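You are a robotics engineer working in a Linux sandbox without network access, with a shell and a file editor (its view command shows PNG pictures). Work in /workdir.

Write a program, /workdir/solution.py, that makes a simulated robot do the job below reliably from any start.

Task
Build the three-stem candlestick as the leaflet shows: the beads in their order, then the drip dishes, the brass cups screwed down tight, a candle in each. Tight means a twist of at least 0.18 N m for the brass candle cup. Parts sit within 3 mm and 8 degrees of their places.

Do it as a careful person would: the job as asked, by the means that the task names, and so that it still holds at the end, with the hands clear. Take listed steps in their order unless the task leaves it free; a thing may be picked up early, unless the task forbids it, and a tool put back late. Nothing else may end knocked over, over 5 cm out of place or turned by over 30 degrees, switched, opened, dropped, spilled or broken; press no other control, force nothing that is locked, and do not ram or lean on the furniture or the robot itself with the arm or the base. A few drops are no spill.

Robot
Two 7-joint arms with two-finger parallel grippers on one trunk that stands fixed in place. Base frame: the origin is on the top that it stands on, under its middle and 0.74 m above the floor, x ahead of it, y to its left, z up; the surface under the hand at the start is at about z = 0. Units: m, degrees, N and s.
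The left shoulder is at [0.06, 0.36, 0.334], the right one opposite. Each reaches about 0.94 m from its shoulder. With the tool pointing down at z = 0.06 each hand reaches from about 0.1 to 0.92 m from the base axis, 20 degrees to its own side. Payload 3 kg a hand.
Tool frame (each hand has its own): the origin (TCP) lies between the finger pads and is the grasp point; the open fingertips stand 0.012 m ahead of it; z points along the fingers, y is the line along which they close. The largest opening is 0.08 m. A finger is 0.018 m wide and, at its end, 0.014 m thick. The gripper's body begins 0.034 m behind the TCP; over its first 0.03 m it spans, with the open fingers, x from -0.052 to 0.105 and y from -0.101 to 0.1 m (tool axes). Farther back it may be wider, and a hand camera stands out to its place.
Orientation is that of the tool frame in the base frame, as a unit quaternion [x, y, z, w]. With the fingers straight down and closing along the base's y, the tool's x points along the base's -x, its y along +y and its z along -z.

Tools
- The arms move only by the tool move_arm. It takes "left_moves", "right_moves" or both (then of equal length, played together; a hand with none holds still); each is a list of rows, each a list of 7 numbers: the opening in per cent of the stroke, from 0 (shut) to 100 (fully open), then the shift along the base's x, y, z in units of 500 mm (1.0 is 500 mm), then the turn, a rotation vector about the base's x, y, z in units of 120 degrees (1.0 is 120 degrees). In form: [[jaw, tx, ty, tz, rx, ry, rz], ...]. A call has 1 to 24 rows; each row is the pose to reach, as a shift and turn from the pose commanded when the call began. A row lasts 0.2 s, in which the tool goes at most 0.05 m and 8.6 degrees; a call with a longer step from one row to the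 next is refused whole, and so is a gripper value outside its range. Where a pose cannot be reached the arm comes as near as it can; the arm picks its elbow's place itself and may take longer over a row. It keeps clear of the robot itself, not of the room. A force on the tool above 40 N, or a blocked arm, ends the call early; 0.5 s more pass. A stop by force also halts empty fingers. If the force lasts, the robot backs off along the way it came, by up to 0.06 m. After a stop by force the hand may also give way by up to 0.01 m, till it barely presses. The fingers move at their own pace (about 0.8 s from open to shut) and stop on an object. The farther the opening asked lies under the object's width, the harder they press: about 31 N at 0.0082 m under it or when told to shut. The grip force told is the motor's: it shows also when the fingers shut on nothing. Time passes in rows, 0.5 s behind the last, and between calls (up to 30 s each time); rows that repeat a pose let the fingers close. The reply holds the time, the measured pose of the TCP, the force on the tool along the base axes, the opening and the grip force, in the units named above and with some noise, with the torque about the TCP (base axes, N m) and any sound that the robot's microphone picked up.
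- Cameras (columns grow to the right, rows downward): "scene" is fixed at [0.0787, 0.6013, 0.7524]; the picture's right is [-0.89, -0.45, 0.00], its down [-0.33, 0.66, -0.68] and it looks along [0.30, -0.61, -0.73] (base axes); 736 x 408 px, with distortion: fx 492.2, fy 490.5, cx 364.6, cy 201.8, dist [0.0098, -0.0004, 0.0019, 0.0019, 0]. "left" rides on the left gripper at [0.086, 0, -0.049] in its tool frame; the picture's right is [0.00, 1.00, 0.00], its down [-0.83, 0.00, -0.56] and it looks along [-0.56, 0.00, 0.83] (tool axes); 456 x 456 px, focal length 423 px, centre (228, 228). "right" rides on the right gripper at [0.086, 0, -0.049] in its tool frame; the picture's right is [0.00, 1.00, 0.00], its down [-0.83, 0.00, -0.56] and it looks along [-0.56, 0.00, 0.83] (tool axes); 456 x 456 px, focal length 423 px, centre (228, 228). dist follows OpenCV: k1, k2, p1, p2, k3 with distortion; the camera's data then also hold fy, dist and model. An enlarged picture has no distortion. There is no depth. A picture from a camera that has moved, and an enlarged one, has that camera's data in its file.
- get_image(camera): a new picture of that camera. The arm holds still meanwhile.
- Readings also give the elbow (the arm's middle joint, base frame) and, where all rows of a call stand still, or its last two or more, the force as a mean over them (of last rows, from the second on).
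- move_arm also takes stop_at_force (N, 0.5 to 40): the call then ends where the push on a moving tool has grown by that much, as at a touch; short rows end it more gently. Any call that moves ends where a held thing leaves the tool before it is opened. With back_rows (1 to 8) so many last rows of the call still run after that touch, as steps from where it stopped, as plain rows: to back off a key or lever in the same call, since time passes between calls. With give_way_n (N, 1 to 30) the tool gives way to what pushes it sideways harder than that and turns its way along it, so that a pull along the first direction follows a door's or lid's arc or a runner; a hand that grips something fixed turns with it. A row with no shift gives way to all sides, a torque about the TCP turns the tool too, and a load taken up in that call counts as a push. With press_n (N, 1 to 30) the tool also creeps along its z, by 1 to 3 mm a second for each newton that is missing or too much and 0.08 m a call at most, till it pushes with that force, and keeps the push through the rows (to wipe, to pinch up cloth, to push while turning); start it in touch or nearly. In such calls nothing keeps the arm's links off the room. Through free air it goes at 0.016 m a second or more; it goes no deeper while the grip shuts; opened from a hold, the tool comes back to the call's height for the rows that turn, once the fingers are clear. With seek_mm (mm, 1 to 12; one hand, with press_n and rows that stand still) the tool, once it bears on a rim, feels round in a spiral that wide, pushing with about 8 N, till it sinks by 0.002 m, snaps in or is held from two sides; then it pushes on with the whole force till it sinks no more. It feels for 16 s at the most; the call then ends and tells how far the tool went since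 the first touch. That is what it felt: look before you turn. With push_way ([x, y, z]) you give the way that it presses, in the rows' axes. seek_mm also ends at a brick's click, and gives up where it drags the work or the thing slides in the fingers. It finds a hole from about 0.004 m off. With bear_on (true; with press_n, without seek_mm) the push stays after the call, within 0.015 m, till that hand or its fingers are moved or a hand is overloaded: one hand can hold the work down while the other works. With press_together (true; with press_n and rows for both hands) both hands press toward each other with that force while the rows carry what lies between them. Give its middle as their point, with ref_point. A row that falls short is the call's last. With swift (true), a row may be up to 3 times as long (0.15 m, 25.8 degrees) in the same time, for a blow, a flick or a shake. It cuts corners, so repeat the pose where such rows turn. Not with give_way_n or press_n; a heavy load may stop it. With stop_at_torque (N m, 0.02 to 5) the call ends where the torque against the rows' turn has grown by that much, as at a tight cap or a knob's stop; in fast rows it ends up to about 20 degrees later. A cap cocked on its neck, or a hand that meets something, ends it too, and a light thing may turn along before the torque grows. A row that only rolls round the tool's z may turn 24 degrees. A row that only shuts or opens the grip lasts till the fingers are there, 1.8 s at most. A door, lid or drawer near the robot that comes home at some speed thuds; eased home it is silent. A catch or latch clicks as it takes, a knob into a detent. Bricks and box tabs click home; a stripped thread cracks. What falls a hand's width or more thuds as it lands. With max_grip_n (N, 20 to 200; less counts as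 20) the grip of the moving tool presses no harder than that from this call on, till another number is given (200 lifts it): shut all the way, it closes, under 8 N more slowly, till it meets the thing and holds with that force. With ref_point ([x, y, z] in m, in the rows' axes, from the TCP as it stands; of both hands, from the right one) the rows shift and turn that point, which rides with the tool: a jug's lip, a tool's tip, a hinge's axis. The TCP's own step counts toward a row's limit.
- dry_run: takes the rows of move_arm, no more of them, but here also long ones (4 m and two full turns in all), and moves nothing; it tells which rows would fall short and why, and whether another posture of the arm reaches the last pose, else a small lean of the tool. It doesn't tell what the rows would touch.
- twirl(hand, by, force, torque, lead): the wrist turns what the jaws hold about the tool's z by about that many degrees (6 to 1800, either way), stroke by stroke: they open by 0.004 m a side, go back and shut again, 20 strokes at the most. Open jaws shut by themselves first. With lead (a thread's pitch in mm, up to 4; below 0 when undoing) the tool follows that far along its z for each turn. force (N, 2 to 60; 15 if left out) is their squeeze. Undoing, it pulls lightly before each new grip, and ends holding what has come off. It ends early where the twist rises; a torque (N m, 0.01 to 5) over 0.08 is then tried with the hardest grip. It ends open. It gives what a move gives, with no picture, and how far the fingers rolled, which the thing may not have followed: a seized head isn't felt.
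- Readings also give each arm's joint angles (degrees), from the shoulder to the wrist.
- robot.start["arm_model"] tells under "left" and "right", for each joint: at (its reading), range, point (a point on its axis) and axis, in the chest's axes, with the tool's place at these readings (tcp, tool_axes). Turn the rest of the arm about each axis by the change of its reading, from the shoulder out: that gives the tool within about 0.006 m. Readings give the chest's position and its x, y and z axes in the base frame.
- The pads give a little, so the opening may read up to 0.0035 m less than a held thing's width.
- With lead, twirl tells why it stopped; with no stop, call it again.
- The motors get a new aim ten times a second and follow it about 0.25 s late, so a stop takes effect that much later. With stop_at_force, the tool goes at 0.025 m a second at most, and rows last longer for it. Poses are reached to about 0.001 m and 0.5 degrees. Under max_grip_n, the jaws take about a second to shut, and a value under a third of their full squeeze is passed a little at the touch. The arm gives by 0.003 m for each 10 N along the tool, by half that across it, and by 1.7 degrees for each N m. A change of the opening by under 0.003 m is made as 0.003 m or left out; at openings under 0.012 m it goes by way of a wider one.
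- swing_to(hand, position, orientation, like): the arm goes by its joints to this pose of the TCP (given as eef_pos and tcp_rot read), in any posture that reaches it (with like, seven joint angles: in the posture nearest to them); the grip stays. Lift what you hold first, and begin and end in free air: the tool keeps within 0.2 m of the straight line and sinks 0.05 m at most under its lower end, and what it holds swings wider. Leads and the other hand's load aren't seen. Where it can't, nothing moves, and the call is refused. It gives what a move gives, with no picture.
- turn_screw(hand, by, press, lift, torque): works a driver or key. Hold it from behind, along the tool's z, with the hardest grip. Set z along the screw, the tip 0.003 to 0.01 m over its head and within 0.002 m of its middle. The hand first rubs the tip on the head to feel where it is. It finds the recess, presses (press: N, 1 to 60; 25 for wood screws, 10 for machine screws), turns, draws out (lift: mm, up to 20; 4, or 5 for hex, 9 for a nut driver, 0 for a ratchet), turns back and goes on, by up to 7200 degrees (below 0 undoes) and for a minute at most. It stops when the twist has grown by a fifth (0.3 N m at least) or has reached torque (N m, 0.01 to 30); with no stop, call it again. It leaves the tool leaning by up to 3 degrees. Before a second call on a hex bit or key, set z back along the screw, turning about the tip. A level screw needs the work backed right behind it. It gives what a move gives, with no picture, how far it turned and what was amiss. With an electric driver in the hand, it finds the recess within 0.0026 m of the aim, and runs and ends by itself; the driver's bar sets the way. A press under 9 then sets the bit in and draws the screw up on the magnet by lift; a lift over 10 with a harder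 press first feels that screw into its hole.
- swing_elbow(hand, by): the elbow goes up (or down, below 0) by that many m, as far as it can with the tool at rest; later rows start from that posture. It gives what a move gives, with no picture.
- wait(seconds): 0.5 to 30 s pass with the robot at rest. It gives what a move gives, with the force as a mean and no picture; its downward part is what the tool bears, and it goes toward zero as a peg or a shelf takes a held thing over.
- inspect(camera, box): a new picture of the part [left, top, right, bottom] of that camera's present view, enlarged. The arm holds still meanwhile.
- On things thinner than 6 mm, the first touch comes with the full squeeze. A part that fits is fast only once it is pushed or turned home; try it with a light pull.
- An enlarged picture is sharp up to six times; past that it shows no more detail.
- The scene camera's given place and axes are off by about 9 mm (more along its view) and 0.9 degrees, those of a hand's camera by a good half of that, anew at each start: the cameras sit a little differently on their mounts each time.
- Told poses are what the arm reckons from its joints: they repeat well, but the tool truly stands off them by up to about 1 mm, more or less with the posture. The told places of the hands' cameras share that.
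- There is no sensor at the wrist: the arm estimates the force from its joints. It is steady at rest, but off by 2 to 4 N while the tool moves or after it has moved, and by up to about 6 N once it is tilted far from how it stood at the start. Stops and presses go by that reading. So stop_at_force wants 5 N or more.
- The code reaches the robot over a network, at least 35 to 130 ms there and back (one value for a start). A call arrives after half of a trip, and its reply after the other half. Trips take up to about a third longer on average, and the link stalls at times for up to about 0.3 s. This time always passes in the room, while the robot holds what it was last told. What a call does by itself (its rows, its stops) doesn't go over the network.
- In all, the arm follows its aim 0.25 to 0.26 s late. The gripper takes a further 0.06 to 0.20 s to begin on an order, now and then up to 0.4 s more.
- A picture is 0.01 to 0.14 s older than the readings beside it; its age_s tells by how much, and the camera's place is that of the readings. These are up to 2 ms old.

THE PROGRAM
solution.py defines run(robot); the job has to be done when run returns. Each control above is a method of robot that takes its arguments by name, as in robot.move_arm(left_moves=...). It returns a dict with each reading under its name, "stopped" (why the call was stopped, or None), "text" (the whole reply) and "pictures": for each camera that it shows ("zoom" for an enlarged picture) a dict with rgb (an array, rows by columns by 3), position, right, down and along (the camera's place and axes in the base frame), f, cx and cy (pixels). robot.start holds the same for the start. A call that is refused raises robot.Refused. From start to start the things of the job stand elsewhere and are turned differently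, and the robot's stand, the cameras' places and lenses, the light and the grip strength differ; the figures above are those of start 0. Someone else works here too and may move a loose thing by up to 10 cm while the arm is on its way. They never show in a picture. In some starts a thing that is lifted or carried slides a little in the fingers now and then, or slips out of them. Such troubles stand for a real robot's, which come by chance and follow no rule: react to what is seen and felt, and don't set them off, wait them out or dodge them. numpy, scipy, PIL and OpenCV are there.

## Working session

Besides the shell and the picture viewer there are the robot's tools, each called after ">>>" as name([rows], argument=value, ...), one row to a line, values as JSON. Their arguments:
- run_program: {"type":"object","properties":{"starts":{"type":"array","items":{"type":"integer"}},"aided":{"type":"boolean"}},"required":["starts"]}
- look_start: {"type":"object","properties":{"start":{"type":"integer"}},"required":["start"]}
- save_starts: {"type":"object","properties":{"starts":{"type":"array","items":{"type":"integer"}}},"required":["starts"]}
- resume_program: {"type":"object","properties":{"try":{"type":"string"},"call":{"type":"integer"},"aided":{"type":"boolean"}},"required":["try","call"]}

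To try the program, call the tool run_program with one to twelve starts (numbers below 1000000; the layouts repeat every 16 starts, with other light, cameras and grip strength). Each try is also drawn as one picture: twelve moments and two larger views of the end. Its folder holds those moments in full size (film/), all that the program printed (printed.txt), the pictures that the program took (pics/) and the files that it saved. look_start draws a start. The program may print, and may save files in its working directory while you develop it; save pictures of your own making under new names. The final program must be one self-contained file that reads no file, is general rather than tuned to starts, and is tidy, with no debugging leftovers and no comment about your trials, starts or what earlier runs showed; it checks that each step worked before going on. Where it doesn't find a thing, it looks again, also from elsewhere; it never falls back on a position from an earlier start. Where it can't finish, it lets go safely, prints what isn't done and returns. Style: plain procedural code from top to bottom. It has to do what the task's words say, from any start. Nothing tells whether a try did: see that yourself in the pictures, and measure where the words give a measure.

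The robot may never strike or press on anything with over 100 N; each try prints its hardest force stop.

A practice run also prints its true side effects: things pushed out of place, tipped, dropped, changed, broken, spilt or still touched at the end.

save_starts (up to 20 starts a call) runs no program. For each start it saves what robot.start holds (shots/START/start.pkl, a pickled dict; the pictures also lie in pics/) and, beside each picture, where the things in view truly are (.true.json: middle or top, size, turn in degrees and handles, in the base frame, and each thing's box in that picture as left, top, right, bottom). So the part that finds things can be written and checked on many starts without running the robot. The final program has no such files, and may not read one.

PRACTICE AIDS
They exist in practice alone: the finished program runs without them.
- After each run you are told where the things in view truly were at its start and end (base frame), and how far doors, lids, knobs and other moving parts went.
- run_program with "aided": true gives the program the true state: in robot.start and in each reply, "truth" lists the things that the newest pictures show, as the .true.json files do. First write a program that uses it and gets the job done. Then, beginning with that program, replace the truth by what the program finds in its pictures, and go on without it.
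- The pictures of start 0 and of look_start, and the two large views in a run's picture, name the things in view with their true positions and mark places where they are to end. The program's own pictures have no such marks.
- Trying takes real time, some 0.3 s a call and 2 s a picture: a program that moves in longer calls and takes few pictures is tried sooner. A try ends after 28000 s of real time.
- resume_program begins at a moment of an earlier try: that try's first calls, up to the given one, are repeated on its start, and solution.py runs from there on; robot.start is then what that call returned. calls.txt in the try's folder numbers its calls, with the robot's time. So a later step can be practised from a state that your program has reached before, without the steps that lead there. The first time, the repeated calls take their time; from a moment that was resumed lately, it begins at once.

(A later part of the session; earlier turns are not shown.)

>>> run_program(starts=[152,153,154,155,156,157,158,159,160,161,165,171])

```text
start 152: the program ran to its end; ended at 1801 s after 1072 calls; force stops 0; side effects: none; picture: runs/072_start152/film.png
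truly, at the start (base frame, m): green barrel bead middle [0.452, 0.087, 0.029], turned -143.0 degrees; blue round bead middle [0.442, -0.355, 0.028], turned -86.0 degrees; drip dish middle [0.193, -0.306, 0.011], turned -180.0 degrees; purple spindle bead middle [0.49, -0.151, 0.028], turned -69.0 degrees; yellow drum bead middle [0.361, -0.398, 0.027], turned 47.0 degrees; orange disc bead middle [0.375, 0.12, 0.023], turned -90.0 degrees; drip dish middle [0.242, -0.149, 0.02], turned 140.0 degrees; green barrel bead middle [0.522, -0.23, 0.019], turned -87.0 degrees; blue round bead middle [0.48, -0.043, 0.028], turned -72.0 degrees; drip dish middle [0.27, -0.24, 0.02], turned -90.0 degrees; red candle middle [0.28, -0.325, 0.053], turned -90.0 degrees; red candle middle [0.28, -0.375, 0.053], turned -90.0 degrees; red candle middle [0.28, -0.425, 0.053], turned -90.0 degrees; brass candle cup middle [0.224, 0.01, 0.026], turned -93.0 degrees; brass candle cup middle [0.231, 0.095, 0.026], turned -118.0 degrees; candlestick leaflet middle [0.635, -0.15, 0.133], turned -90.0 degrees
truly, at the end (base frame, m): green barrel bead middle [0.385, -0.24, 0.059], turned -73.0 degrees; blue round bead middle [0.385, -0.24, 0.092], turned -56.0 degrees; drip dish middle [0.385, -0.149, 0.134], turned -169.0 degrees; purple spindle bead middle [0.385, -0.149, 0.058], turned -69.0 degrees; yellow drum bead middle [0.385, -0.15, 0.089], turned 77.0 degrees; orange disc bead middle [0.385, -0.15, 0.115], turned -100.0 degrees; drip dish middle [0.383, -0.06, 0.116], turned 109.0 degrees; green barrel bead middle [0.384, -0.06, 0.059], turned 92.0 degrees; blue round bead middle [0.384, -0.06, 0.092], turned -2.0 degrees; drip dish middle [0.385, -0.239, 0.116], turned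 -120.0 degrees; red candle middle [0.385, -0.24, 0.169], turned -71.0 degrees; red candle middle [0.383, -0.06, 0.169], turned 171.0 degrees; red candle middle [0.385, -0.15, 0.187], turned -20.0 degrees; brass candle cup middle [0.385, -0.24, 0.131], turned 58.0 degrees; brass candle cup middle [0.384, -0.06, 0.131], turned -50.0 degrees; brass candle cup middle [0.384, -0.15, 0.149], turned 167.0 degrees

start 153: the program ran to its end; ended at 1545 s after 939 calls; force stops 0; side effects: none; picture: runs/072_start153/film.png
truly, at the start (base frame, m): green barrel bead middle [0.56, 0.254, 0.017], turned 179.0 degrees; blue round bead middle [0.359, -0.261, 0.028], turned -163.0 degrees; drip dish middle [0.217, -0.179, 0.02], turned -76.0 degrees; purple spindle bead middle [0.375, 0.14, 0.028], turned -90.0 degrees; yellow drum bead middle [0.487, -0.295, 0.027], turned -114.0 degrees; orange disc bead middle [0.375, 0.22, 0.023], turned -90.0 degrees; drip dish middle [0.175, 0.125, 0.008], turned 11.0 degrees; green barrel bead middle [0.475, -0.079, 0.029], turned -76.0 degrees; blue round bead middle [0.482, 0.084, 0.028], turned -154.0 degrees; drip dish middle [0.279, -0.073, 0.02], turned -103.0 degrees; red candle middle [0.28, -0.225, 0.053], turned -90.0 degrees; red candle middle [0.28, -0.275, 0.053], turned -90.0 degrees; red candle middle [0.28, -0.325, 0.053], turned -90.0 degrees; brass candle cup middle [0.27, 0.062, 0.026], turned -63.0 degrees; brass candle cup middle [0.326, 0.295, 0.014], turned -37.0 degrees; brass candle cup middle [0.311, 0.228, 0.026], turned 3.0 degrees
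truly, at the end (base frame, m): green barrel bead middle [0.384, 0.04, 0.059], turned 151.0 degrees; blue round bead middle [0.383, -0.141, 0.092], turned -154.0 degrees; drip dish middle [0.383, -0.05, 0.134], turned -66.0 degrees; purple spindle bead middle [0.384, -0.051, 0.058], turned -110.0 degrees; yellow drum bead middle [0.383, -0.05, 0.089], turned -164.0 degrees; orange disc bead middle [0.383, -0.05, 0.115], turned 80.0 degrees; drip dish middle [0.384, 0.04, 0.116], turned -29.0 degrees; green barrel bead middle [0.383, -0.14, 0.059], turned 124.0 degrees; blue round bead middle [0.384, 0.04, 0.092], turned 76.0 degrees; drip dish middle [0.384, -0.141, 0.116], turned 137.0 degrees; red candle middle [0.383, -0.14, 0.169], turned -131.0 degrees; red candle middle [0.385, 0.04, 0.169], turned -140.0 degrees; red candle middle [0.384, -0.05, 0.187], turned -159.0 degrees; brass candle cup middle [0.383, -0.14, 0.131], turned 171.0 degrees; brass candle cup middle [0.384, -0.05, 0.149], turned -89.0 degrees; brass candle cup middle [0.384, 0.04, 0.131], turned -125.0 degrees

start 154: the program ran to its end; ended at 1931 s after 1128 calls; force stops 0; side effects: none; picture: runs/072_start154/film.png
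truly, at the start (base frame, m): green barrel bead middle [0.477, 0.234, 0.029], turned 75.0 degrees; blue round bead middle [0.52, -0.112, 0.02], turned 96.0 degrees; drip dish middle [0.247, 0.091, 0.02], turned -45.0 degrees; purple spindle bead middle [0.481, 0.017, 0.028], turned -55.0 degrees; yellow drum bead middle [0.475, -0.329, 0.027], turned 147.0 degrees; orange disc bead middle [0.38, 0.265, 0.023], turned 76.0 degrees; drip dish middle [0.228, -0.035, 0.02], turned 0.0 degrees; green barrel bead middle [0.472, -0.264, 0.029], turned -113.0 degrees; blue round bead middle [0.487, 0.144, 0.028], turned -62.0 degrees; drip dish middle [0.259, -0.164, 0.02], turned 31.0 degrees; red candle middle [0.28, -0.225, 0.053], turned -90.0 degrees; red candle middle [0.28, -0.275, 0.053], turned -90.0 degrees; red candle middle [0.28, -0.325, 0.053], turned -90.0 degrees; brass candle cup middle [0.313, -0.096, 0.026], turned 173.0 degrees; brass candle cup middle [0.237, 0.166, 0.026], turned -27.0 degrees; brass candle cup middle [0.146, 0.251, 0.014], turned -3.0 degrees
truly, at the end (base frame, m): green barrel bead middle [0.385, 0.039, 0.059], turned 65.0 degrees; blue round bead middle [0.384, 0.04, 0.092], turned -39.0 degrees; drip dish middle [0.384, 0.04, 0.116], turned -67.0 degrees; purple spindle bead middle [0.385, -0.05, 0.058], turned -75.0 degrees; yellow drum bead middle [0.385, -0.05, 0.089], turned -163.0 degrees; orange disc bead middle [0.385, -0.049, 0.115], turned -75.0 degrees; drip dish middle [0.384, -0.05, 0.134], turned -10.0 degrees; green barrel bead middle [0.385, -0.14, 0.059], turned 166.0 degrees; blue round bead middle [0.385, -0.14, 0.092], turned -132.0 degrees; drip dish middle [0.385, -0.14, 0.116], turned 141.0 degrees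; red candle middle [0.385, -0.14, 0.169], turned -101.0 degrees; red candle middle [0.385, 0.04, 0.169], turned -130.0 degrees; red candle middle [0.385, -0.05, 0.187], turned -159.0 degrees; brass candle cup middle [0.385, 0.04, 0.131], turned 146.0 degrees; brass candle cup middle [0.385, -0.14, 0.131], turned -32.0 degrees; brass candle cup middle [0.385, -0.05, 0.149], turned -111.0 degrees
cup for stem 3: the left arm was stopped on its way: stopped in row 4 (left hand): the held thing left the tool; the commanded pose is now the measured one

start 155: the program ran to its end; ended at 1687 s after 1012 calls; force stops 0; side effects: none; picture: runs/072_start155/film.png
truly, at the start (base frame, m): green barrel bead middle [0.447, 0.251, 0.029], turned 31.0 degrees; blue round bead middle [0.469, -0.101, 0.028], turned -121.0 degrees; drip dish middle [0.209, 0.04, 0.017], turned 40.0 degrees; purple spindle bead middle [0.486, 0.075, 0.028], turned -176.0 degrees; yellow drum bead middle [0.32, -0.368, 0.027], turned 178.0 degrees; orange disc bead middle [0.354, 0.221, 0.023], turned -168.0 degrees; drip dish middle [0.232, -0.095, 0.02], turned -12.0 degrees; green barrel bead middle [0.417, -0.268, 0.029], turned 49.0 degrees; blue round bead middle [0.397, 0.149, 0.028], turned 117.0 degrees; drip dish middle [0.184, -0.26, 0.008], turned 91.0 degrees; red candle middle [0.28, -0.225, 0.053], turned -90.0 degrees; red candle middle [0.28, -0.275, 0.053], turned -90.0 degrees; red candle middle [0.28, -0.325, 0.053], turned -90.0 degrees; brass candle cup middle [0.291, 0.13, 0.026], turned 137.0 degrees; brass candle cup middle [0.259, 0.184, 0.026], turned 169.0 degrees; brass candle cup middle [0.162, 0.274, 0.014], turned -17.0 degrees
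truly, at the end (base frame, m): green barrel bead middle [0.384, 0.04, 0.059], turned 31.0 degrees; blue round bead middle [0.385, -0.139, 0.092], turned 179.0 degrees; drip dish middle [0.385, 0.04, 0.116], turned 165.0 degrees; purple spindle bead middle [0.384, -0.051, 0.058], turned 85.0 degrees; yellow drum bead middle [0.384, -0.05, 0.089], turned 69.0 degrees; orange disc bead middle [0.384, -0.05, 0.115], turned -77.0 degrees; drip dish middle [0.385, -0.14, 0.116], turned 78.0 degrees; green barrel bead middle [0.385, -0.14, 0.059], turned 49.0 degrees; blue round bead middle [0.384, 0.04, 0.092], turned 127.0 degrees; drip dish middle [0.384, -0.05, 0.134], turned -132.0 degrees; red candle middle [0.385, -0.14, 0.169], turned -81.0 degrees; red candle middle [0.384, 0.04, 0.169], turned -100.0 degrees; red candle middle [0.385, -0.05, 0.187], turned -160.0 degrees; brass candle cup middle [0.384, 0.04, 0.131], turned -170.0 degrees; brass candle cup middle [0.385, -0.14, 0.131], turned 93.0 degrees; brass candle cup middle [0.384, -0.05, 0.149], turned -63.0 degrees

start 156: the program ran to its end; ended at 1939 s after 1155 calls; force stops 0; side effects: none; picture: runs/072_start156/film.png
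truly, at the start (base frame, m): green barrel bead middle [0.442, 0.259, 0.029], turned -62.0 degrees; blue round bead middle [0.48, -0.108, 0.028], turned -116.0 degrees; drip dish middle [0.262, -0.144, 0.02], turned -155.0 degrees; purple spindle bead middle [0.375, 0.14, 0.028], turned -90.0 degrees; yellow drum bead middle [0.347, -0.321, 0.027], turned -9.0 degrees; orange disc bead middle [0.354, 0.207, 0.023], turned -96.0 degrees; drip dish middle [0.223, -0.047, 0.02], turned -172.0 degrees; green barrel bead middle [0.466, 0.03, 0.029], turned -3.0 degrees; blue round bead middle [0.487, 0.135, 0.028], turned -62.0 degrees; drip dish middle [0.197, -0.254, 0.013], turned 76.0 degrees; red candle middle [0.28, -0.225, 0.053], turned -90.0 degrees; red candle middle [0.28, -0.275, 0.053], turned -90.0 degrees; red candle middle [0.28, -0.325, 0.053], turned -90.0 degrees; brass candle cup middle [0.244, 0.079, 0.026], turned -111.0 degrees; brass candle cup middle [0.188, 0.162, 0.014], turned 174.0 degrees; brass candle cup middle [0.321, 0.266, 0.026], turned -60.0 degrees
truly, at the end (base frame, m): green barrel bead middle [0.384, 0.04, 0.059], turned -72.0 degrees; drip dish middle [0.384, -0.14, 0.116], turned -85.0 degrees; purple spindle bead middle [0.385, -0.05, 0.058], turned -81.0 degrees; yellow drum bead middle [0.384, -0.05, 0.089], turned 111.0 degrees; orange disc bead middle [0.386, -0.05, 0.115], turned 144.0 degrees; drip dish middle [0.385, 0.04, 0.116], turned -152.0 degrees; green barrel bead middle [0.384, -0.14, 0.059], turned 102.0 degrees; blue round bead middle [0.385, 0.04, 0.092], turned -112.0 degrees; drip dish middle [0.386, -0.05, 0.134], turned 30.0 degrees; red candle middle [0.384, -0.14, 0.169], turned -70.0 degrees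; red candle middle [0.385, 0.04, 0.169], turned -110.0 degrees; red candle middle [0.385, -0.05, 0.187], turned -160.0 degrees; brass candle cup middle [0.385, -0.05, 0.149], turned 102.0 degrees; brass candle cup middle [0.385, -0.14, 0.131], turned -90.0 degrees; brass candle cup middle [0.385, 0.04, 0.131], turned -169.0 degrees
cup for stem 2: stopped while lifting a part: stopped in row 4 (right hand): the held thing left the tool; the commanded pose is now the measured one

start 157: the program ran to its end; ended at 2521 s after 1517 calls; force stops 0; side effects: none; picture: runs/072_start157/film.png
truly, at the start (base frame, m): green barrel bead middle [0.4, 0.27, 0.029], turned -90.0 degrees; blue round bead middle [0.296, -0.183, 0.028], turned 147.0 degrees; drip dish middle [0.22, 0.09, 0.02], turned -90.0 degrees; purple spindle bead middle [0.325, 0.19, 0.028], turned -90.0 degrees; yellow drum bead middle [0.475, -0.278, 0.015], turned -91.0 degrees; orange disc bead middle [0.325, 0.27, 0.023], turned -90.0 degrees; drip dish middle [0.158, 0.006, 0.017], turned 106.0 degrees; green barrel bead middle [0.417, -0.045, 0.029], turned 64.0 degrees; blue round bead middle [0.421, 0.092, 0.028], turned -64.0 degrees; drip dish middle [0.131, -0.147, 0.008], turned 140.0 degrees; red candle middle [0.23, -0.175, 0.053], turned -90.0 degrees; red candle middle [0.23, -0.225, 0.053], turned -90.0 degrees; red candle middle [0.23, -0.275, 0.053], turned -90.0 degrees; brass candle cup middle [0.087, 0.114, 0.014], turned 3.0 degrees; brass candle cup middle [0.044, 0.248, 0.014], turned 168.0 degrees; brass candle cup middle [0.271, 0.267, 0.026], turned -160.0 degrees
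truly, at the end (base frame, m): green barrel bead middle [0.335, 0.089, 0.059], turned 129.0 degrees; blue round bead middle [0.333, -0.091, 0.092], turned -124.0 degrees; drip dish middle [0.336, 0.09, 0.116], turned -80.0 degrees; purple spindle bead middle [0.335, 0.0, 0.058], turned 141.0 degrees; yellow drum bead middle [0.334, 0.0, 0.089], turned 90.0 degrees; orange disc bead middle [0.334, -0.001, 0.115], turned 120.0 degrees; drip dish middle [0.334, -0.001, 0.134], turned 149.0 degrees; green barrel bead middle [0.334, -0.09, 0.059], turned 94.0 degrees; blue round bead middle [0.336, 0.089, 0.092], turned -125.0 degrees; drip dish middle [0.334, -0.091, 0.116], turned 149.0 degrees; red candle middle [0.333, -0.09, 0.169], turned -20.0 degrees; red candle middle [0.335, 0.089, 0.169], turned 20.0 degrees; red candle middle [0.334, -0.001, 0.187], turned 160.0 degrees; brass candle cup middle [0.335, 0.09, 0.131], turned 108.0 degrees; brass candle cup middle [0.334, 0.0, 0.149], turned 53.0 degrees; brass candle cup middle [0.333, -0.09, 0.131], turned 89.0 degrees
cup for stem 1: the cup part is not where it was
cup for stem 1: stopped while reaching for a part: stopped in row 12 (left hand): the force on the tool changed by as much as was asked; the commanded pose now lies on the row's line, as far along as the tool got

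start 158: the program ran to its end; ended at 2017 s after 1149 calls; force stops 0; side effects: none; picture: runs/072_start158/film.png
truly, at the start (base frame, m): green barrel bead middle [0.556, 0.228, 0.017], turned -51.0 degrees; blue round bead middle [0.362, -0.173, 0.028], turned -179.0 degrees; drip dish middle [0.245, 0.075, 0.02], turned -162.0 degrees; purple spindle bead middle [0.481, 0.006, 0.028], turned 162.0 degrees; yellow drum bead middle [0.523, -0.357, 0.015], turned 87.0 degrees; orange disc bead middle [0.351, 0.259, 0.023], turned 28.0 degrees; drip dish middle [0.289, -0.038, 0.02], turned -126.0 degrees; green barrel bead middle [0.474, -0.147, 0.029], turned 75.0 degrees; blue round bead middle [0.449, 0.168, 0.028], turned -179.0 degrees; drip dish middle [0.204, -0.12, 0.015], turned -165.0 degrees; red candle middle [0.28, -0.175, 0.053], turned -90.0 degrees; red candle middle [0.28, -0.225, 0.053], turned -90.0 degrees; red candle middle [0.28, -0.275, 0.053], turned -90.0 degrees; brass candle cup middle [0.3, 0.153, 0.026], turned 4.0 degrees; brass candle cup middle [0.229, 0.2, 0.026], turned 11.0 degrees; brass candle cup middle [0.239, 0.313, 0.026], turned -84.0 degrees
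truly, at the end (base frame, m): green barrel bead middle [0.386, 0.091, 0.059], turned 29.0 degrees; blue round bead middle [0.378, -0.088, 0.092], turned -101.0 degrees; drip dish middle [0.386, 0.091, 0.116], turned 175.0 degrees; purple spindle bead middle [0.382, 0.002, 0.058], turned 149.0 degrees; yellow drum bead middle [0.382, 0.001, 0.089], turned -44.0 degrees; orange disc bead middle [0.382, 0.002, 0.115], turned -115.0 degrees; drip dish middle [0.378, -0.088, 0.116], turned -100.0 degrees; green barrel bead middle [0.378, -0.088, 0.059], turned 102.0 degrees; blue round bead middle [0.386, 0.091, 0.092], turned 137.0 degrees; drip dish middle [0.382, 0.002, 0.134], turned 50.0 degrees; red candle middle [0.377, -0.088, 0.169], turned -50.0 degrees; red candle middle [0.385, 0.092, 0.169], turned 20.0 degrees; red candle middle [0.381, 0.002, 0.187], turned 20.0 degrees; brass candle cup middle [0.386, 0.092, 0.131], turned -97.0 degrees; brass candle cup middle [0.377, -0.088, 0.131], turned -59.0 degrees; brass candle cup middle [0.381, 0.002, 0.149], turned -77.0 degrees
blue for stem 1: the blue part is not where it was
cup for stem 1: the left arm was stopped on its way: stopped in row 4 (left hand): the held thing left the tool; the commanded pose is now the measured one

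start 159: the program ran to its end; ended at 1718 s after 1038 calls; force stops 0; side effects: none; picture: runs/072_start159/film.png
truly, at the start (base frame, m): green barrel bead middle [0.449, 0.369, 0.029], turned 109.0 degrees; blue round bead middle [0.463, -0.083, 0.028], turned -85.0 degrees; drip dish middle [0.234, 0.202, 0.02], turned 110.0 degrees; purple spindle bead middle [0.354, 0.239, 0.028], turned 168.0 degrees; yellow drum bead middle [0.363, -0.25, 0.027], turned 174.0 degrees; orange disc bead middle [0.375, 0.32, 0.023], turned -90.0 degrees; drip dish middle [0.243, 0.059, 0.02], turned 42.0 degrees; green barrel bead middle [0.491, 0.034, 0.029], turned -71.0 degrees; blue round bead middle [0.441, 0.217, 0.028], turned -160.0 degrees; drip dish middle [0.188, -0.129, 0.008], turned -132.0 degrees; red candle middle [0.28, -0.125, 0.053], turned -90.0 degrees; red candle middle [0.28, -0.175, 0.053], turned -90.0 degrees; red candle middle [0.28, -0.225, 0.053], turned -90.0 degrees; brass candle cup middle [0.269, -0.021, 0.026], turned -148.0 degrees; brass candle cup middle [0.25, 0.277, 0.026], turned -155.0 degrees; brass candle cup middle [0.258, 0.36, 0.026], turned -168.0 degrees
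truly, at the end (base frame, m): green barrel bead middle [0.384, 0.141, 0.059], turned 78.0 degrees; blue round bead middle [0.383, -0.039, 0.092], turned -66.0 degrees; drip dish middle [0.385, 0.14, 0.116], turned 69.0 degrees; purple spindle bead middle [0.384, 0.051, 0.058], turned -163.0 degrees; yellow drum bead middle [0.384, 0.051, 0.089], turned -164.0 degrees; orange disc bead middle [0.384, 0.05, 0.115], turned -100.0 degrees; drip dish middle [0.384, -0.04, 0.116], turned 26.0 degrees; green barrel bead middle [0.384, -0.039, 0.059], turned 145.0 degrees; blue round bead middle [0.385, 0.141, 0.092], turned -111.0 degrees; drip dish middle [0.384, 0.05, 0.134], turned 117.0 degrees; red candle middle [0.384, -0.04, 0.169], turned -80.0 degrees; red candle middle [0.385, 0.141, 0.169], turned -32.0 degrees; red candle middle [0.384, 0.05, 0.187], turned -30.0 degrees; brass candle cup middle [0.384, -0.039, 0.131], turned 79.0 degrees; brass candle cup middle [0.385, 0.141, 0.131], turned 40.0 degrees; brass candle cup middle [0.384, 0.051, 0.149], turned -119.0 degrees
purple for stem 2: the purple part is not where it was
cup for stem 1: stopped while lifting a part: stopped in row 4 (right hand): the held thing left the tool; the commanded pose is now the measured one

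start 160: the program ran to its end; ended at 2082 s after 1188 calls; force stops 0; side effects: none; picture: runs/072_start160/film.png
truly, at the start (base frame, m): green barrel bead middle [0.434, 0.318, 0.029], turned -92.0 degrees; blue round bead middle [0.467, 0.07, 0.028], turned 14.0 degrees; drip dish middle [0.275, 0.049, 0.02], turned 88.0 degrees; purple spindle bead middle [0.361, 0.172, 0.028], turned 43.0 degrees; yellow drum bead middle [0.367, -0.29, 0.027], turned -1.0 degrees; orange disc bead middle [0.368, 0.26, 0.023], turned -157.0 degrees; drip dish middle [0.196, 0.159, 0.012], turned -102.0 degrees; green barrel bead middle [0.472, -0.106, 0.029], turned -157.0 degrees; blue round bead middle [0.489, 0.162, 0.028], turned 164.0 degrees; drip dish middle [0.246, -0.119, 0.02], turned -80.0 degrees; red candle middle [0.28, -0.175, 0.053], turned -90.0 degrees; red candle middle [0.28, -0.225, 0.053], turned -90.0 degrees; red candle middle [0.28, -0.275, 0.053], turned -90.0 degrees; brass candle cup middle [0.293, 0.155, 0.026], turned 0.0 degrees; brass candle cup middle [0.278, 0.204, 0.026], turned -4.0 degrees; brass candle cup middle [0.189, 0.288, 0.014], turned 58.0 degrees
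truly, at the end (base frame, m): green barrel bead middle [0.386, 0.091, 0.059], turned -124.0 degrees; blue round bead middle [0.38, -0.088, 0.092], turned -48.0 degrees; drip dish middle [0.387, 0.09, 0.116], turned 75.0 degrees; purple spindle bead middle [0.383, 0.002, 0.058], turned 70.0 degrees; yellow drum bead middle [0.383, 0.001, 0.089], turned 139.0 degrees; orange disc bead middle [0.383, 0.001, 0.115], turned -128.0 degrees; drip dish middle [0.383, 0.001, 0.134], turned -117.0 degrees; green barrel bead middle [0.38, -0.089, 0.059], turned 131.0 degrees; blue round bead middle [0.387, 0.091, 0.092], turned -58.0 degrees; drip dish middle [0.381, -0.09, 0.116], turned 68.0 degrees; red candle middle [0.38, -0.09, 0.169], turned -60.0 degrees; red candle middle [0.386, 0.091, 0.169], turned 137.0 degrees; red candle middle [0.383, 0.001, 0.187], turned 20.0 degrees; brass candle cup middle [0.38, -0.089, 0.131], turned 29.0 degrees; brass candle cup middle [0.386, 0.091, 0.131], turned 106.0 degrees; brass candle cup middle [0.383, 0.001, 0.149], turned 22.0 degrees
purple for stem 2: the purple part is not where it was
cup for stem 1: stopped while lifting a part: stopped in row 4 (right hand): the held thing left the tool; the commanded pose is now the measured one
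candle for stem 3: the candle part did not go onto its stem

start 161: the program ran to its end; ended at 1517 s after 893 calls; force stops 0; side effects: none; picture: runs/072_start161/film.png
truly, at the start (base frame, m): green barrel bead middle [0.438, 0.246, 0.029], turned 26.0 degrees; blue round bead middle [0.483, -0.094, 0.028], turned -102.0 degrees; drip dish middle [0.222, 0.067, 0.02], turned -174.0 degrees; purple spindle bead middle [0.392, 0.132, 0.028], turned -95.0 degrees; yellow drum bead middle [0.352, -0.355, 0.027], turned 81.0 degrees; orange disc bead middle [0.375, 0.22, 0.023], turned -90.0 degrees; drip dish middle [0.27, -0.05, 0.02], turned -90.0 degrees; green barrel bead middle [0.376, -0.243, 0.029], turned 7.0 degrees; blue round bead middle [0.485, 0.054, 0.028], turned -79.0 degrees; drip dish middle [0.217, -0.157, 0.02], turned 162.0 degrees; red candle middle [0.28, -0.225, 0.053], turned -90.0 degrees; red candle middle [0.28, -0.275, 0.053], turned -90.0 degrees; red candle middle [0.28, -0.325, 0.053], turned -90.0 degrees; brass candle cup middle [0.171, 0.13, 0.014], turned 68.0 degrees; brass candle cup middle [0.281, 0.195, 0.026], turned -138.0 degrees; brass candle cup middle [0.23, 0.202, 0.026], turned 178.0 degrees
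truly, at the end (base frame, m): green barrel bead middle [0.384, 0.04, 0.059], turned 35.0 degrees; blue round bead middle [0.383, -0.14, 0.092], turned -143.0 degrees; drip dish middle [0.384, 0.04, 0.116], turned 155.0 degrees; purple spindle bead middle [0.384, -0.05, 0.058], turned -55.0 degrees; yellow drum bead middle [0.383, -0.051, 0.089], turned -98.0 degrees; orange disc bead middle [0.383, -0.05, 0.115], turned -60.0 degrees; drip dish middle [0.382, -0.14, 0.116], turned -90.0 degrees; green barrel bead middle [0.383, -0.14, 0.059], turned 108.0 degrees; blue round bead middle [0.384, 0.04, 0.092], turned -160.0 degrees; drip dish middle [0.382, -0.05, 0.134], turned 163.0 degrees; red candle middle [0.383, -0.14, 0.169], turned -50.0 degrees; red candle middle [0.384, 0.04, 0.169], turned -80.0 degrees; red candle middle [0.383, -0.05, 0.187], turned -159.0 degrees; brass candle cup middle [0.383, -0.14, 0.131], turned 117.0 degrees; brass candle cup middle [0.383, 0.04, 0.131], turned 144.0 degrees; brass candle cup middle [0.383, -0.05, 0.149], turned 7.0 degrees

start 165: the program ran to its end; ended at 1515 s after 948 calls; force stops 0; side effects: none; picture: runs/072_start165/film.png
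truly, at the start (base frame, m): green barrel bead middle [0.45, 0.22, 0.029], turned -90.0 degrees; blue round bead middle [0.414, -0.227, 0.028], turned 9.0 degrees; drip dish middle [0.207, 0.137, 0.016], turned -64.0 degrees; purple spindle bead middle [0.348, 0.138, 0.028], turned 23.0 degrees; yellow drum bead middle [0.534, -0.366, 0.015], turned -86.0 degrees; orange disc bead middle [0.375, 0.22, 0.023], turned -90.0 degrees; drip dish middle [0.188, -0.218, 0.008], turned 129.0 degrees; green barrel bead middle [0.481, -0.134, 0.029], turned 65.0 degrees; blue round bead middle [0.487, 0.13, 0.028], turned -123.0 degrees; drip dish middle [0.268, -0.035, 0.02], turned -111.0 degrees; red candle middle [0.28, -0.225, 0.053], turned -90.0 degrees; red candle middle [0.28, -0.275, 0.053], turned -90.0 degrees; red candle middle [0.28, -0.325, 0.053], turned -90.0 degrees; brass candle cup middle [0.176, 0.066, 0.017], turned 169.0 degrees; brass candle cup middle [0.232, 0.222, 0.026], turned 82.0 degrees; candlestick leaflet middle [0.639, -0.056, 0.133], turned -93.0 degrees
truly, at the end (base frame, m): green barrel bead middle [0.383, 0.04, 0.059], turned -100.0 degrees; blue round bead middle [0.383, -0.14, 0.092], turned -1.0 degrees; drip dish middle [0.383, -0.05, 0.134], turned -70.0 degrees; purple spindle bead middle [0.383, -0.051, 0.058], turned -7.0 degrees; yellow drum bead middle [0.383, -0.05, 0.089], turned 158.0 degrees; orange disc bead middle [0.383, -0.05, 0.115], turned -69.0 degrees; drip dish middle [0.383, 0.04, 0.116], turned -32.0 degrees; green barrel bead middle [0.384, -0.14, 0.059], turned 135.0 degrees; blue round bead middle [0.383, 0.04, 0.092], turned 116.0 degrees; drip dish middle [0.383, -0.139, 0.116], turned 180.0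 degrees; red candle middle [0.383, -0.14, 0.169], turned -90.0 degrees; red candle middle [0.384, 0.04, 0.169], turned -120.0 degrees; red candle middle [0.383, -0.05, 0.187], turned -160.0 degrees; brass candle cup middle [0.384, -0.14, 0.131], turned 69.0 degrees; brass candle cup middle [0.383, -0.05, 0.149], turned -108.0 degrees; brass candle cup middle [0.383, 0.04, 0.131], turned 11.0 degrees
green for stem 1: the green part is not where it was

start 171: the program ran to its end; ended at 2283 s after 1270 calls; force stops 0; side effects: none; picture: runs/072_start171/film.png
truly, at the start (base frame, m): green barrel bead middle [0.447, 0.251, 0.029], turned 31.0 degrees; blue round bead middle [0.469, -0.101, 0.028], turned -121.0 degrees; drip dish middle [0.209, 0.04, 0.017], turned 40.0 degrees; purple spindle bead middle [0.486, 0.075, 0.028], turned -176.0 degrees; yellow drum bead middle [0.32, -0.368, 0.027], turned 178.0 degrees; orange disc bead middle [0.354, 0.221, 0.023], turned -168.0 degrees; drip dish middle [0.232, -0.095, 0.02], turned -12.0 degrees; green barrel bead middle [0.417, -0.268, 0.029], turned 49.0 degrees; blue round bead middle [0.397, 0.149, 0.028], turned 117.0 degrees; drip dish middle [0.184, -0.26, 0.008], turned 91.0 degrees; red candle middle [0.28, -0.225, 0.053], turned -90.0 degrees; red candle middle [0.28, -0.275, 0.053], turned -90.0 degrees; red candle middle [0.28, -0.325, 0.053], turned -90.0 degrees; brass candle cup middle [0.291, 0.13, 0.026], turned 137.0 degrees; brass candle cup middle [0.259, 0.184, 0.026], turned 169.0 degrees; brass candle cup middle [0.162, 0.275, 0.014], turned -17.0 degrees
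truly, at the end (base frame, m): green barrel bead middle [0.383, 0.039, 0.059], turned -5.0 degrees; blue round bead middle [0.379, -0.141, 0.092], turned -173.0 degrees; drip dish middle [0.38, -0.141, 0.116], turned -133.0 degrees; purple spindle bead middle [0.382, -0.051, 0.058], turned 153.0 degrees; yellow drum bead middle [0.382, -0.051, 0.089], turned 137.0 degrees; orange disc bead middle [0.382, -0.05, 0.115], turned 39.0 degrees; drip dish middle [0.382, -0.051, 0.134], turned -173.0 degrees; green barrel bead middle [0.38, -0.14, 0.059], turned 37.0 degrees; blue round bead middle [0.382, 0.039, 0.092], turned 96.0 degrees; drip dish middle [0.383, 0.039, 0.116], turned -72.0 degrees; red candle middle [0.379, -0.141, 0.169], turned -60.0 degrees; red candle middle [0.383, 0.04, 0.169], turned -70.0 degrees; red candle middle [0.381, -0.05, 0.187], turned -57.0 degrees; brass candle cup middle [0.383, 0.039, 0.131], turned 130.0 degrees; brass candle cup middle [0.379, -0.141, 0.131], turned 100.0 degrees; brass candle cup middle [0.381, -0.051, 0.149], turned -23.0 degrees
dish for stem 1: stopped while lifting a part: stopped in row 5 (left hand): the held thing left the tool; the commanded pose is now the measured one
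candle for stem 2: stopped while lifting a part: stopped in row 4 (left hand): the held thing left the tool; the commanded pose is now the measured one
```

View /workdir/runs/072_start156/film.png

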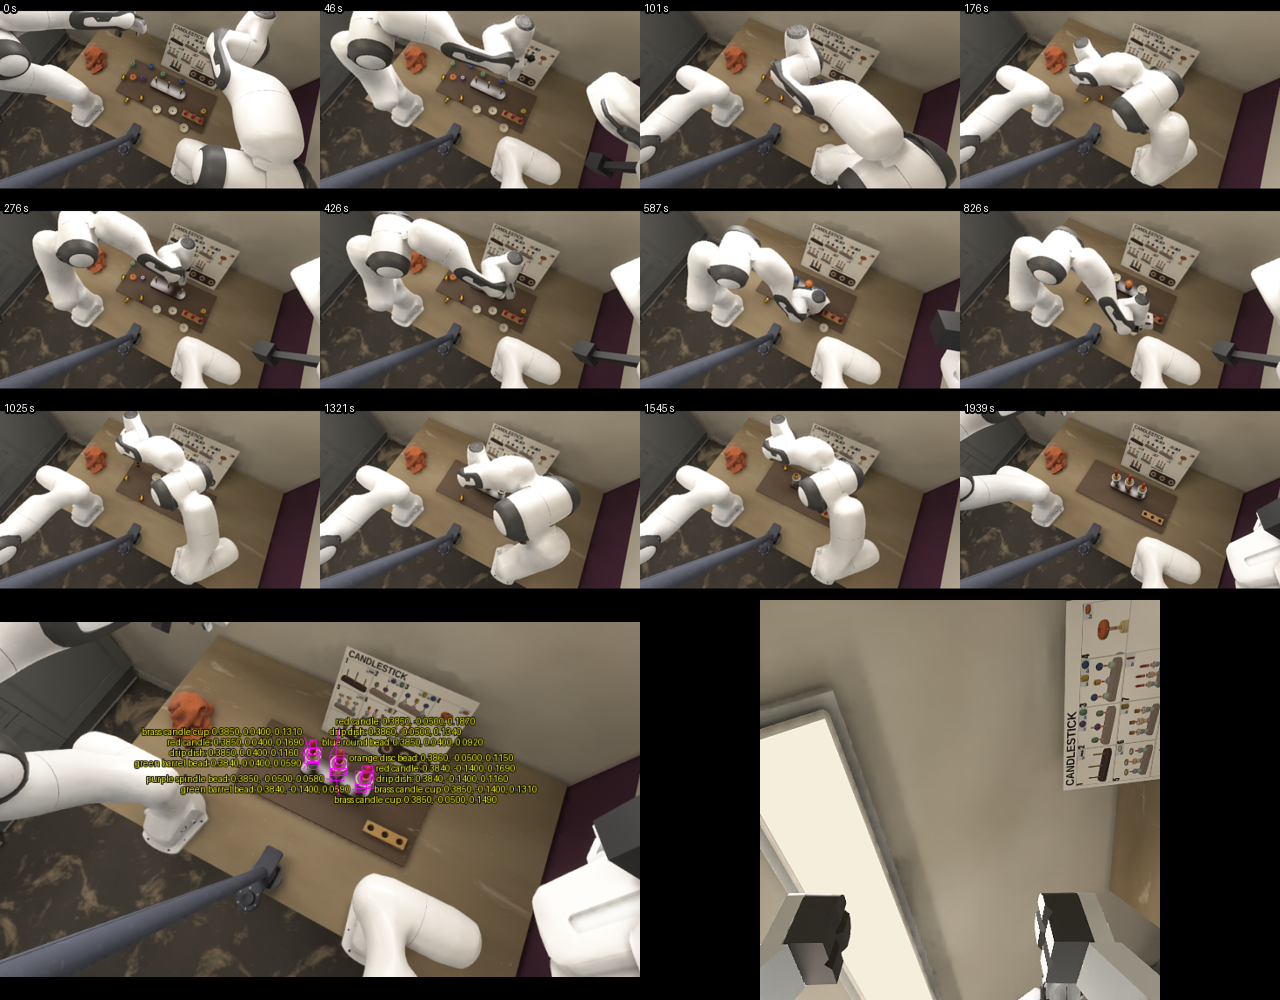

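View /workdir/runs/072_start157/film.png

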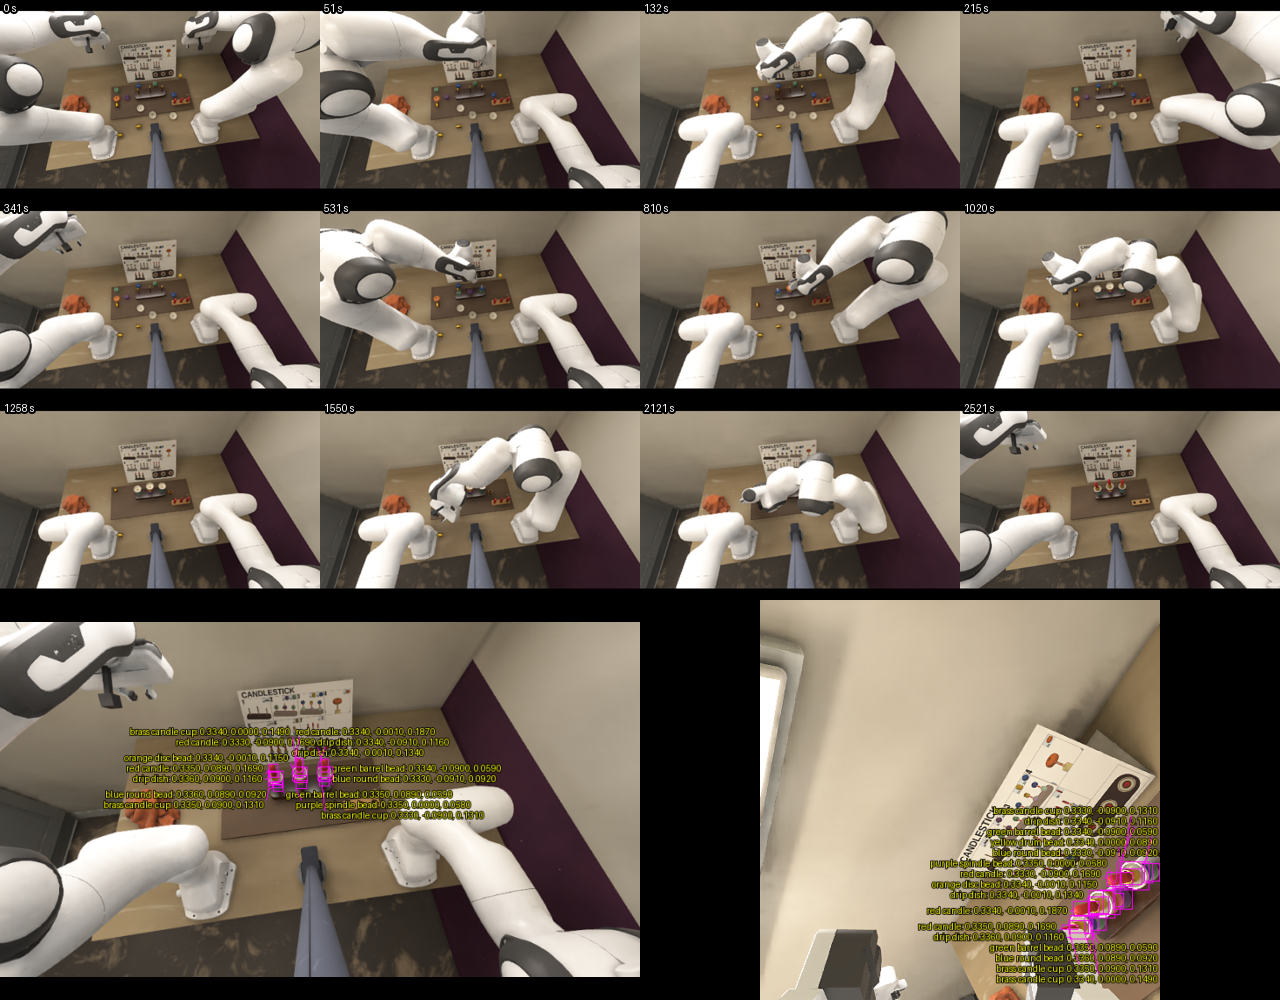

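```bash
cd /workdir && for d in runs/072_start*; do echo "$d twirls=$(grep -c twirl $d/calls.txt) printed=$(wc -l < $d/printed.txt) notdone=$(grep -ci 'not done' $d/printed.txt)"; done; ls runs/072_start156/film; sed -n 1763,1830p solution.py
```

```text
runs/072_start152 twirls=6 printed=0 notdone=0
runs/072_start153 twirls=6 printed=0 notdone=0
runs/072_start154 twirls=6 printed=1 notdone=0
runs/072_start155 twirls=6 printed=0 notdone=0
runs/072_start156 twirls=6 printed=1 notdone=0
runs/072_start157 twirls=6 printed=2 notdone=0
runs/072_start158 twirls=6 printed=2 notdone=0
runs/072_start159 twirls=6 printed=2 notdone=0
runs/072_start160 twirls=6 printed=3 notdone=0
runs/072_start161 twirls=6 printed=0 notdone=0
runs/072_start165 twirls=6 printed=1 notdone=0
runs/072_start171 twirls=6 printed=2 notdone=0
00_0s.png
01_46s.png
02_101s.png
03_176s.png
04_276s.png
05_426s.png
06_587s.png
07_826s.png
08_1025s.png
09_1321s.png
10_1545s.png
11_1939s.png
def screw_down(hand):
    """Run the cup down until it bears on the dish and the twist has risen to TIGHT."""
    for by, torque in ((1500, TIGHT), (800, TIGHT), (120, TIGHT - 0.05)):
        stopped = call("twirl", hand=hand, by=by, force=60, torque=torque, lead=PITCH / MM)["stopped"]
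        world["opening"][hand] = grip_width(hand)
        if stopped:
            break
    world["tight"] = "rose to the torque asked" in (stopped or "")


def unscrew(hand):
    """Undo a cup that has got tight before it was home, and keep hold of it."""
    world["tight"] = False
    for _ in range(3):
        stopped = call("twirl", hand=hand, by=-1000, force=60, lead=-PITCH / MM)["stopped"]
        if stopped:
            break


def rise_on_stem(hand, name, stem):
    """How far above its seat a part of that kind stands upright on the stem; None if it doesn't."""
    place, views, tilt_give = seat(name, stem), [], 0.01 if name == "cup" else 0.1
    guesses = np.concatenate([around(place + rise * UP, 0.004, 0.004) for rise in (0, 0.006, 0.012, 0.02)])
    for count in range(5):
        wide = look_at(hand, place, 0.21, unlike(views)) if count else steady_picture(hand)
        view = wide and close_up(wide, place, 0.06 if name == "candle" else 0.045)
        views += [view] if view else []
        if view and len(views) > 1:
            centre, axis, score = fit(name, views[-2:], guesses, UP, (0.008, 0.008, 0.02, tilt_give), (4, 2, 1.2, 0.8))
            in_line = np.linalg.norm((centre - place)[:2]) < 0.008 and angle_between(axis, UP) < 7
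            if in_line and score > least_score(name) + 0.15:
                return centre[2] - place[2]
    return None


def is_home(name, rise):
    return rise is not None and -3 * SEATED < rise < SEATED and (name != "cup" or world["tight"])


def confirm(hand, name, stem):
    if name == "cup":
        locate_stand(hand, stem)
    if not is_home(name, rise_on_stem(hand, name, stem)):
        raise Setback(f"the {name} part does not sit on its stem as it should")


def review(hand, stem):
    """Dishes and candles sit loosely; if one is no longer on top of its stem, its step is due again."""
    stack = world["stacks"][stem]
    if stack and stack[-1] in ("dish", "candle") and rise_on_stem(hand, stack[-1], stem) is None:
        print(f"the {stack.pop()} has come off stem {stem + 1}")


def mount(hand, stem, options):
    name, grip = world["held"]["part"]["kind"], world["held"]["grip"]
    put_on(hand, stem, options)
    if name == "cup":
        part_with()
        checked(roll(hand, FIRST_TURN, press_n=3, max_grip_n=200), "starting the thread")
        too_high = (tool_pose(hand) @ grip)[2, 3] - seat(name, stem)[2] - THREAD_LENGTH
        if too_high > 0.002:
            set_jaws(hand, grip_width(hand) + JAW_PLAY / 2)
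            checked(slide(hand, raised(tool_pose(hand), -too_high), 0.002, stop_at_force=8), "taking a deeper hold")
        screw_down(hand)
    let_go(hand)
    confirm(hand, name, stem)
```

```bash
cd /workdir && ls runs/072_start156/pics | grep png | tail -24 && python3 - <<'E'
from PIL import Image
import glob
fs=sorted(glob.glob('/workdir/runs/072_start156/pics/*.png'), key=lambda f:int(f.split('/')[-1].split('_')[0]))
fs=[f for f in fs if 'zoom' not in f][-12:]
W=Image.new('RGB',(4*380,3*380))
for i,f in enumerate(fs):
    W.paste(Image.open(f).convert('RGB').resize((380,380)),((i%4)*380,(i//4)*380))
W.save('/workdir/view/end156.png')
E
```

```text
934_zoom.png
937_right.png
938_zoom.png
941_right.png
942_zoom.png
945_right.png
946_zoom.png
949_right.png
950_zoom.png
952_right.png
953_zoom.png
956_right.png
957_zoom.png
960_right.png
963_right.png
966_right.png
973_right.png
976_right.png
980_right.png
981_zoom.png
984_right.png
985_zoom.png
992_right.png
993_zoom.png
```

View /workdir/view/end156.png

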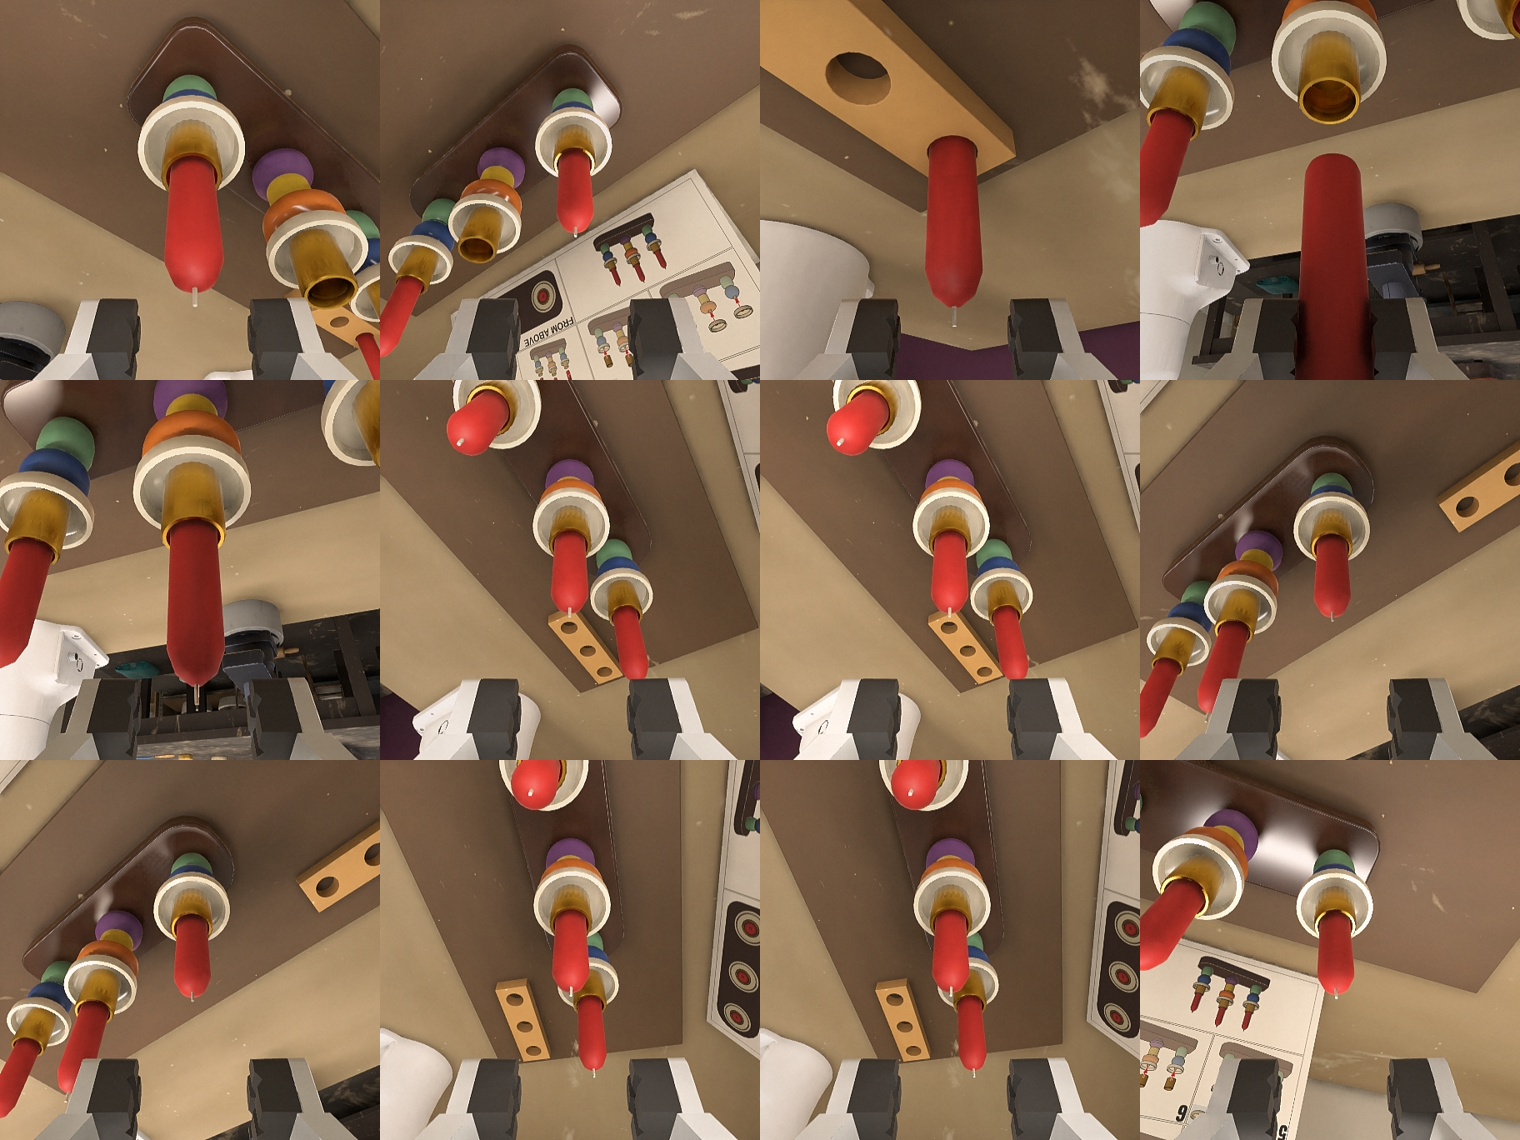

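```bash
cd /workdir
cmp solution.py dev/solution_071.py && echo same
```

```text
same
```

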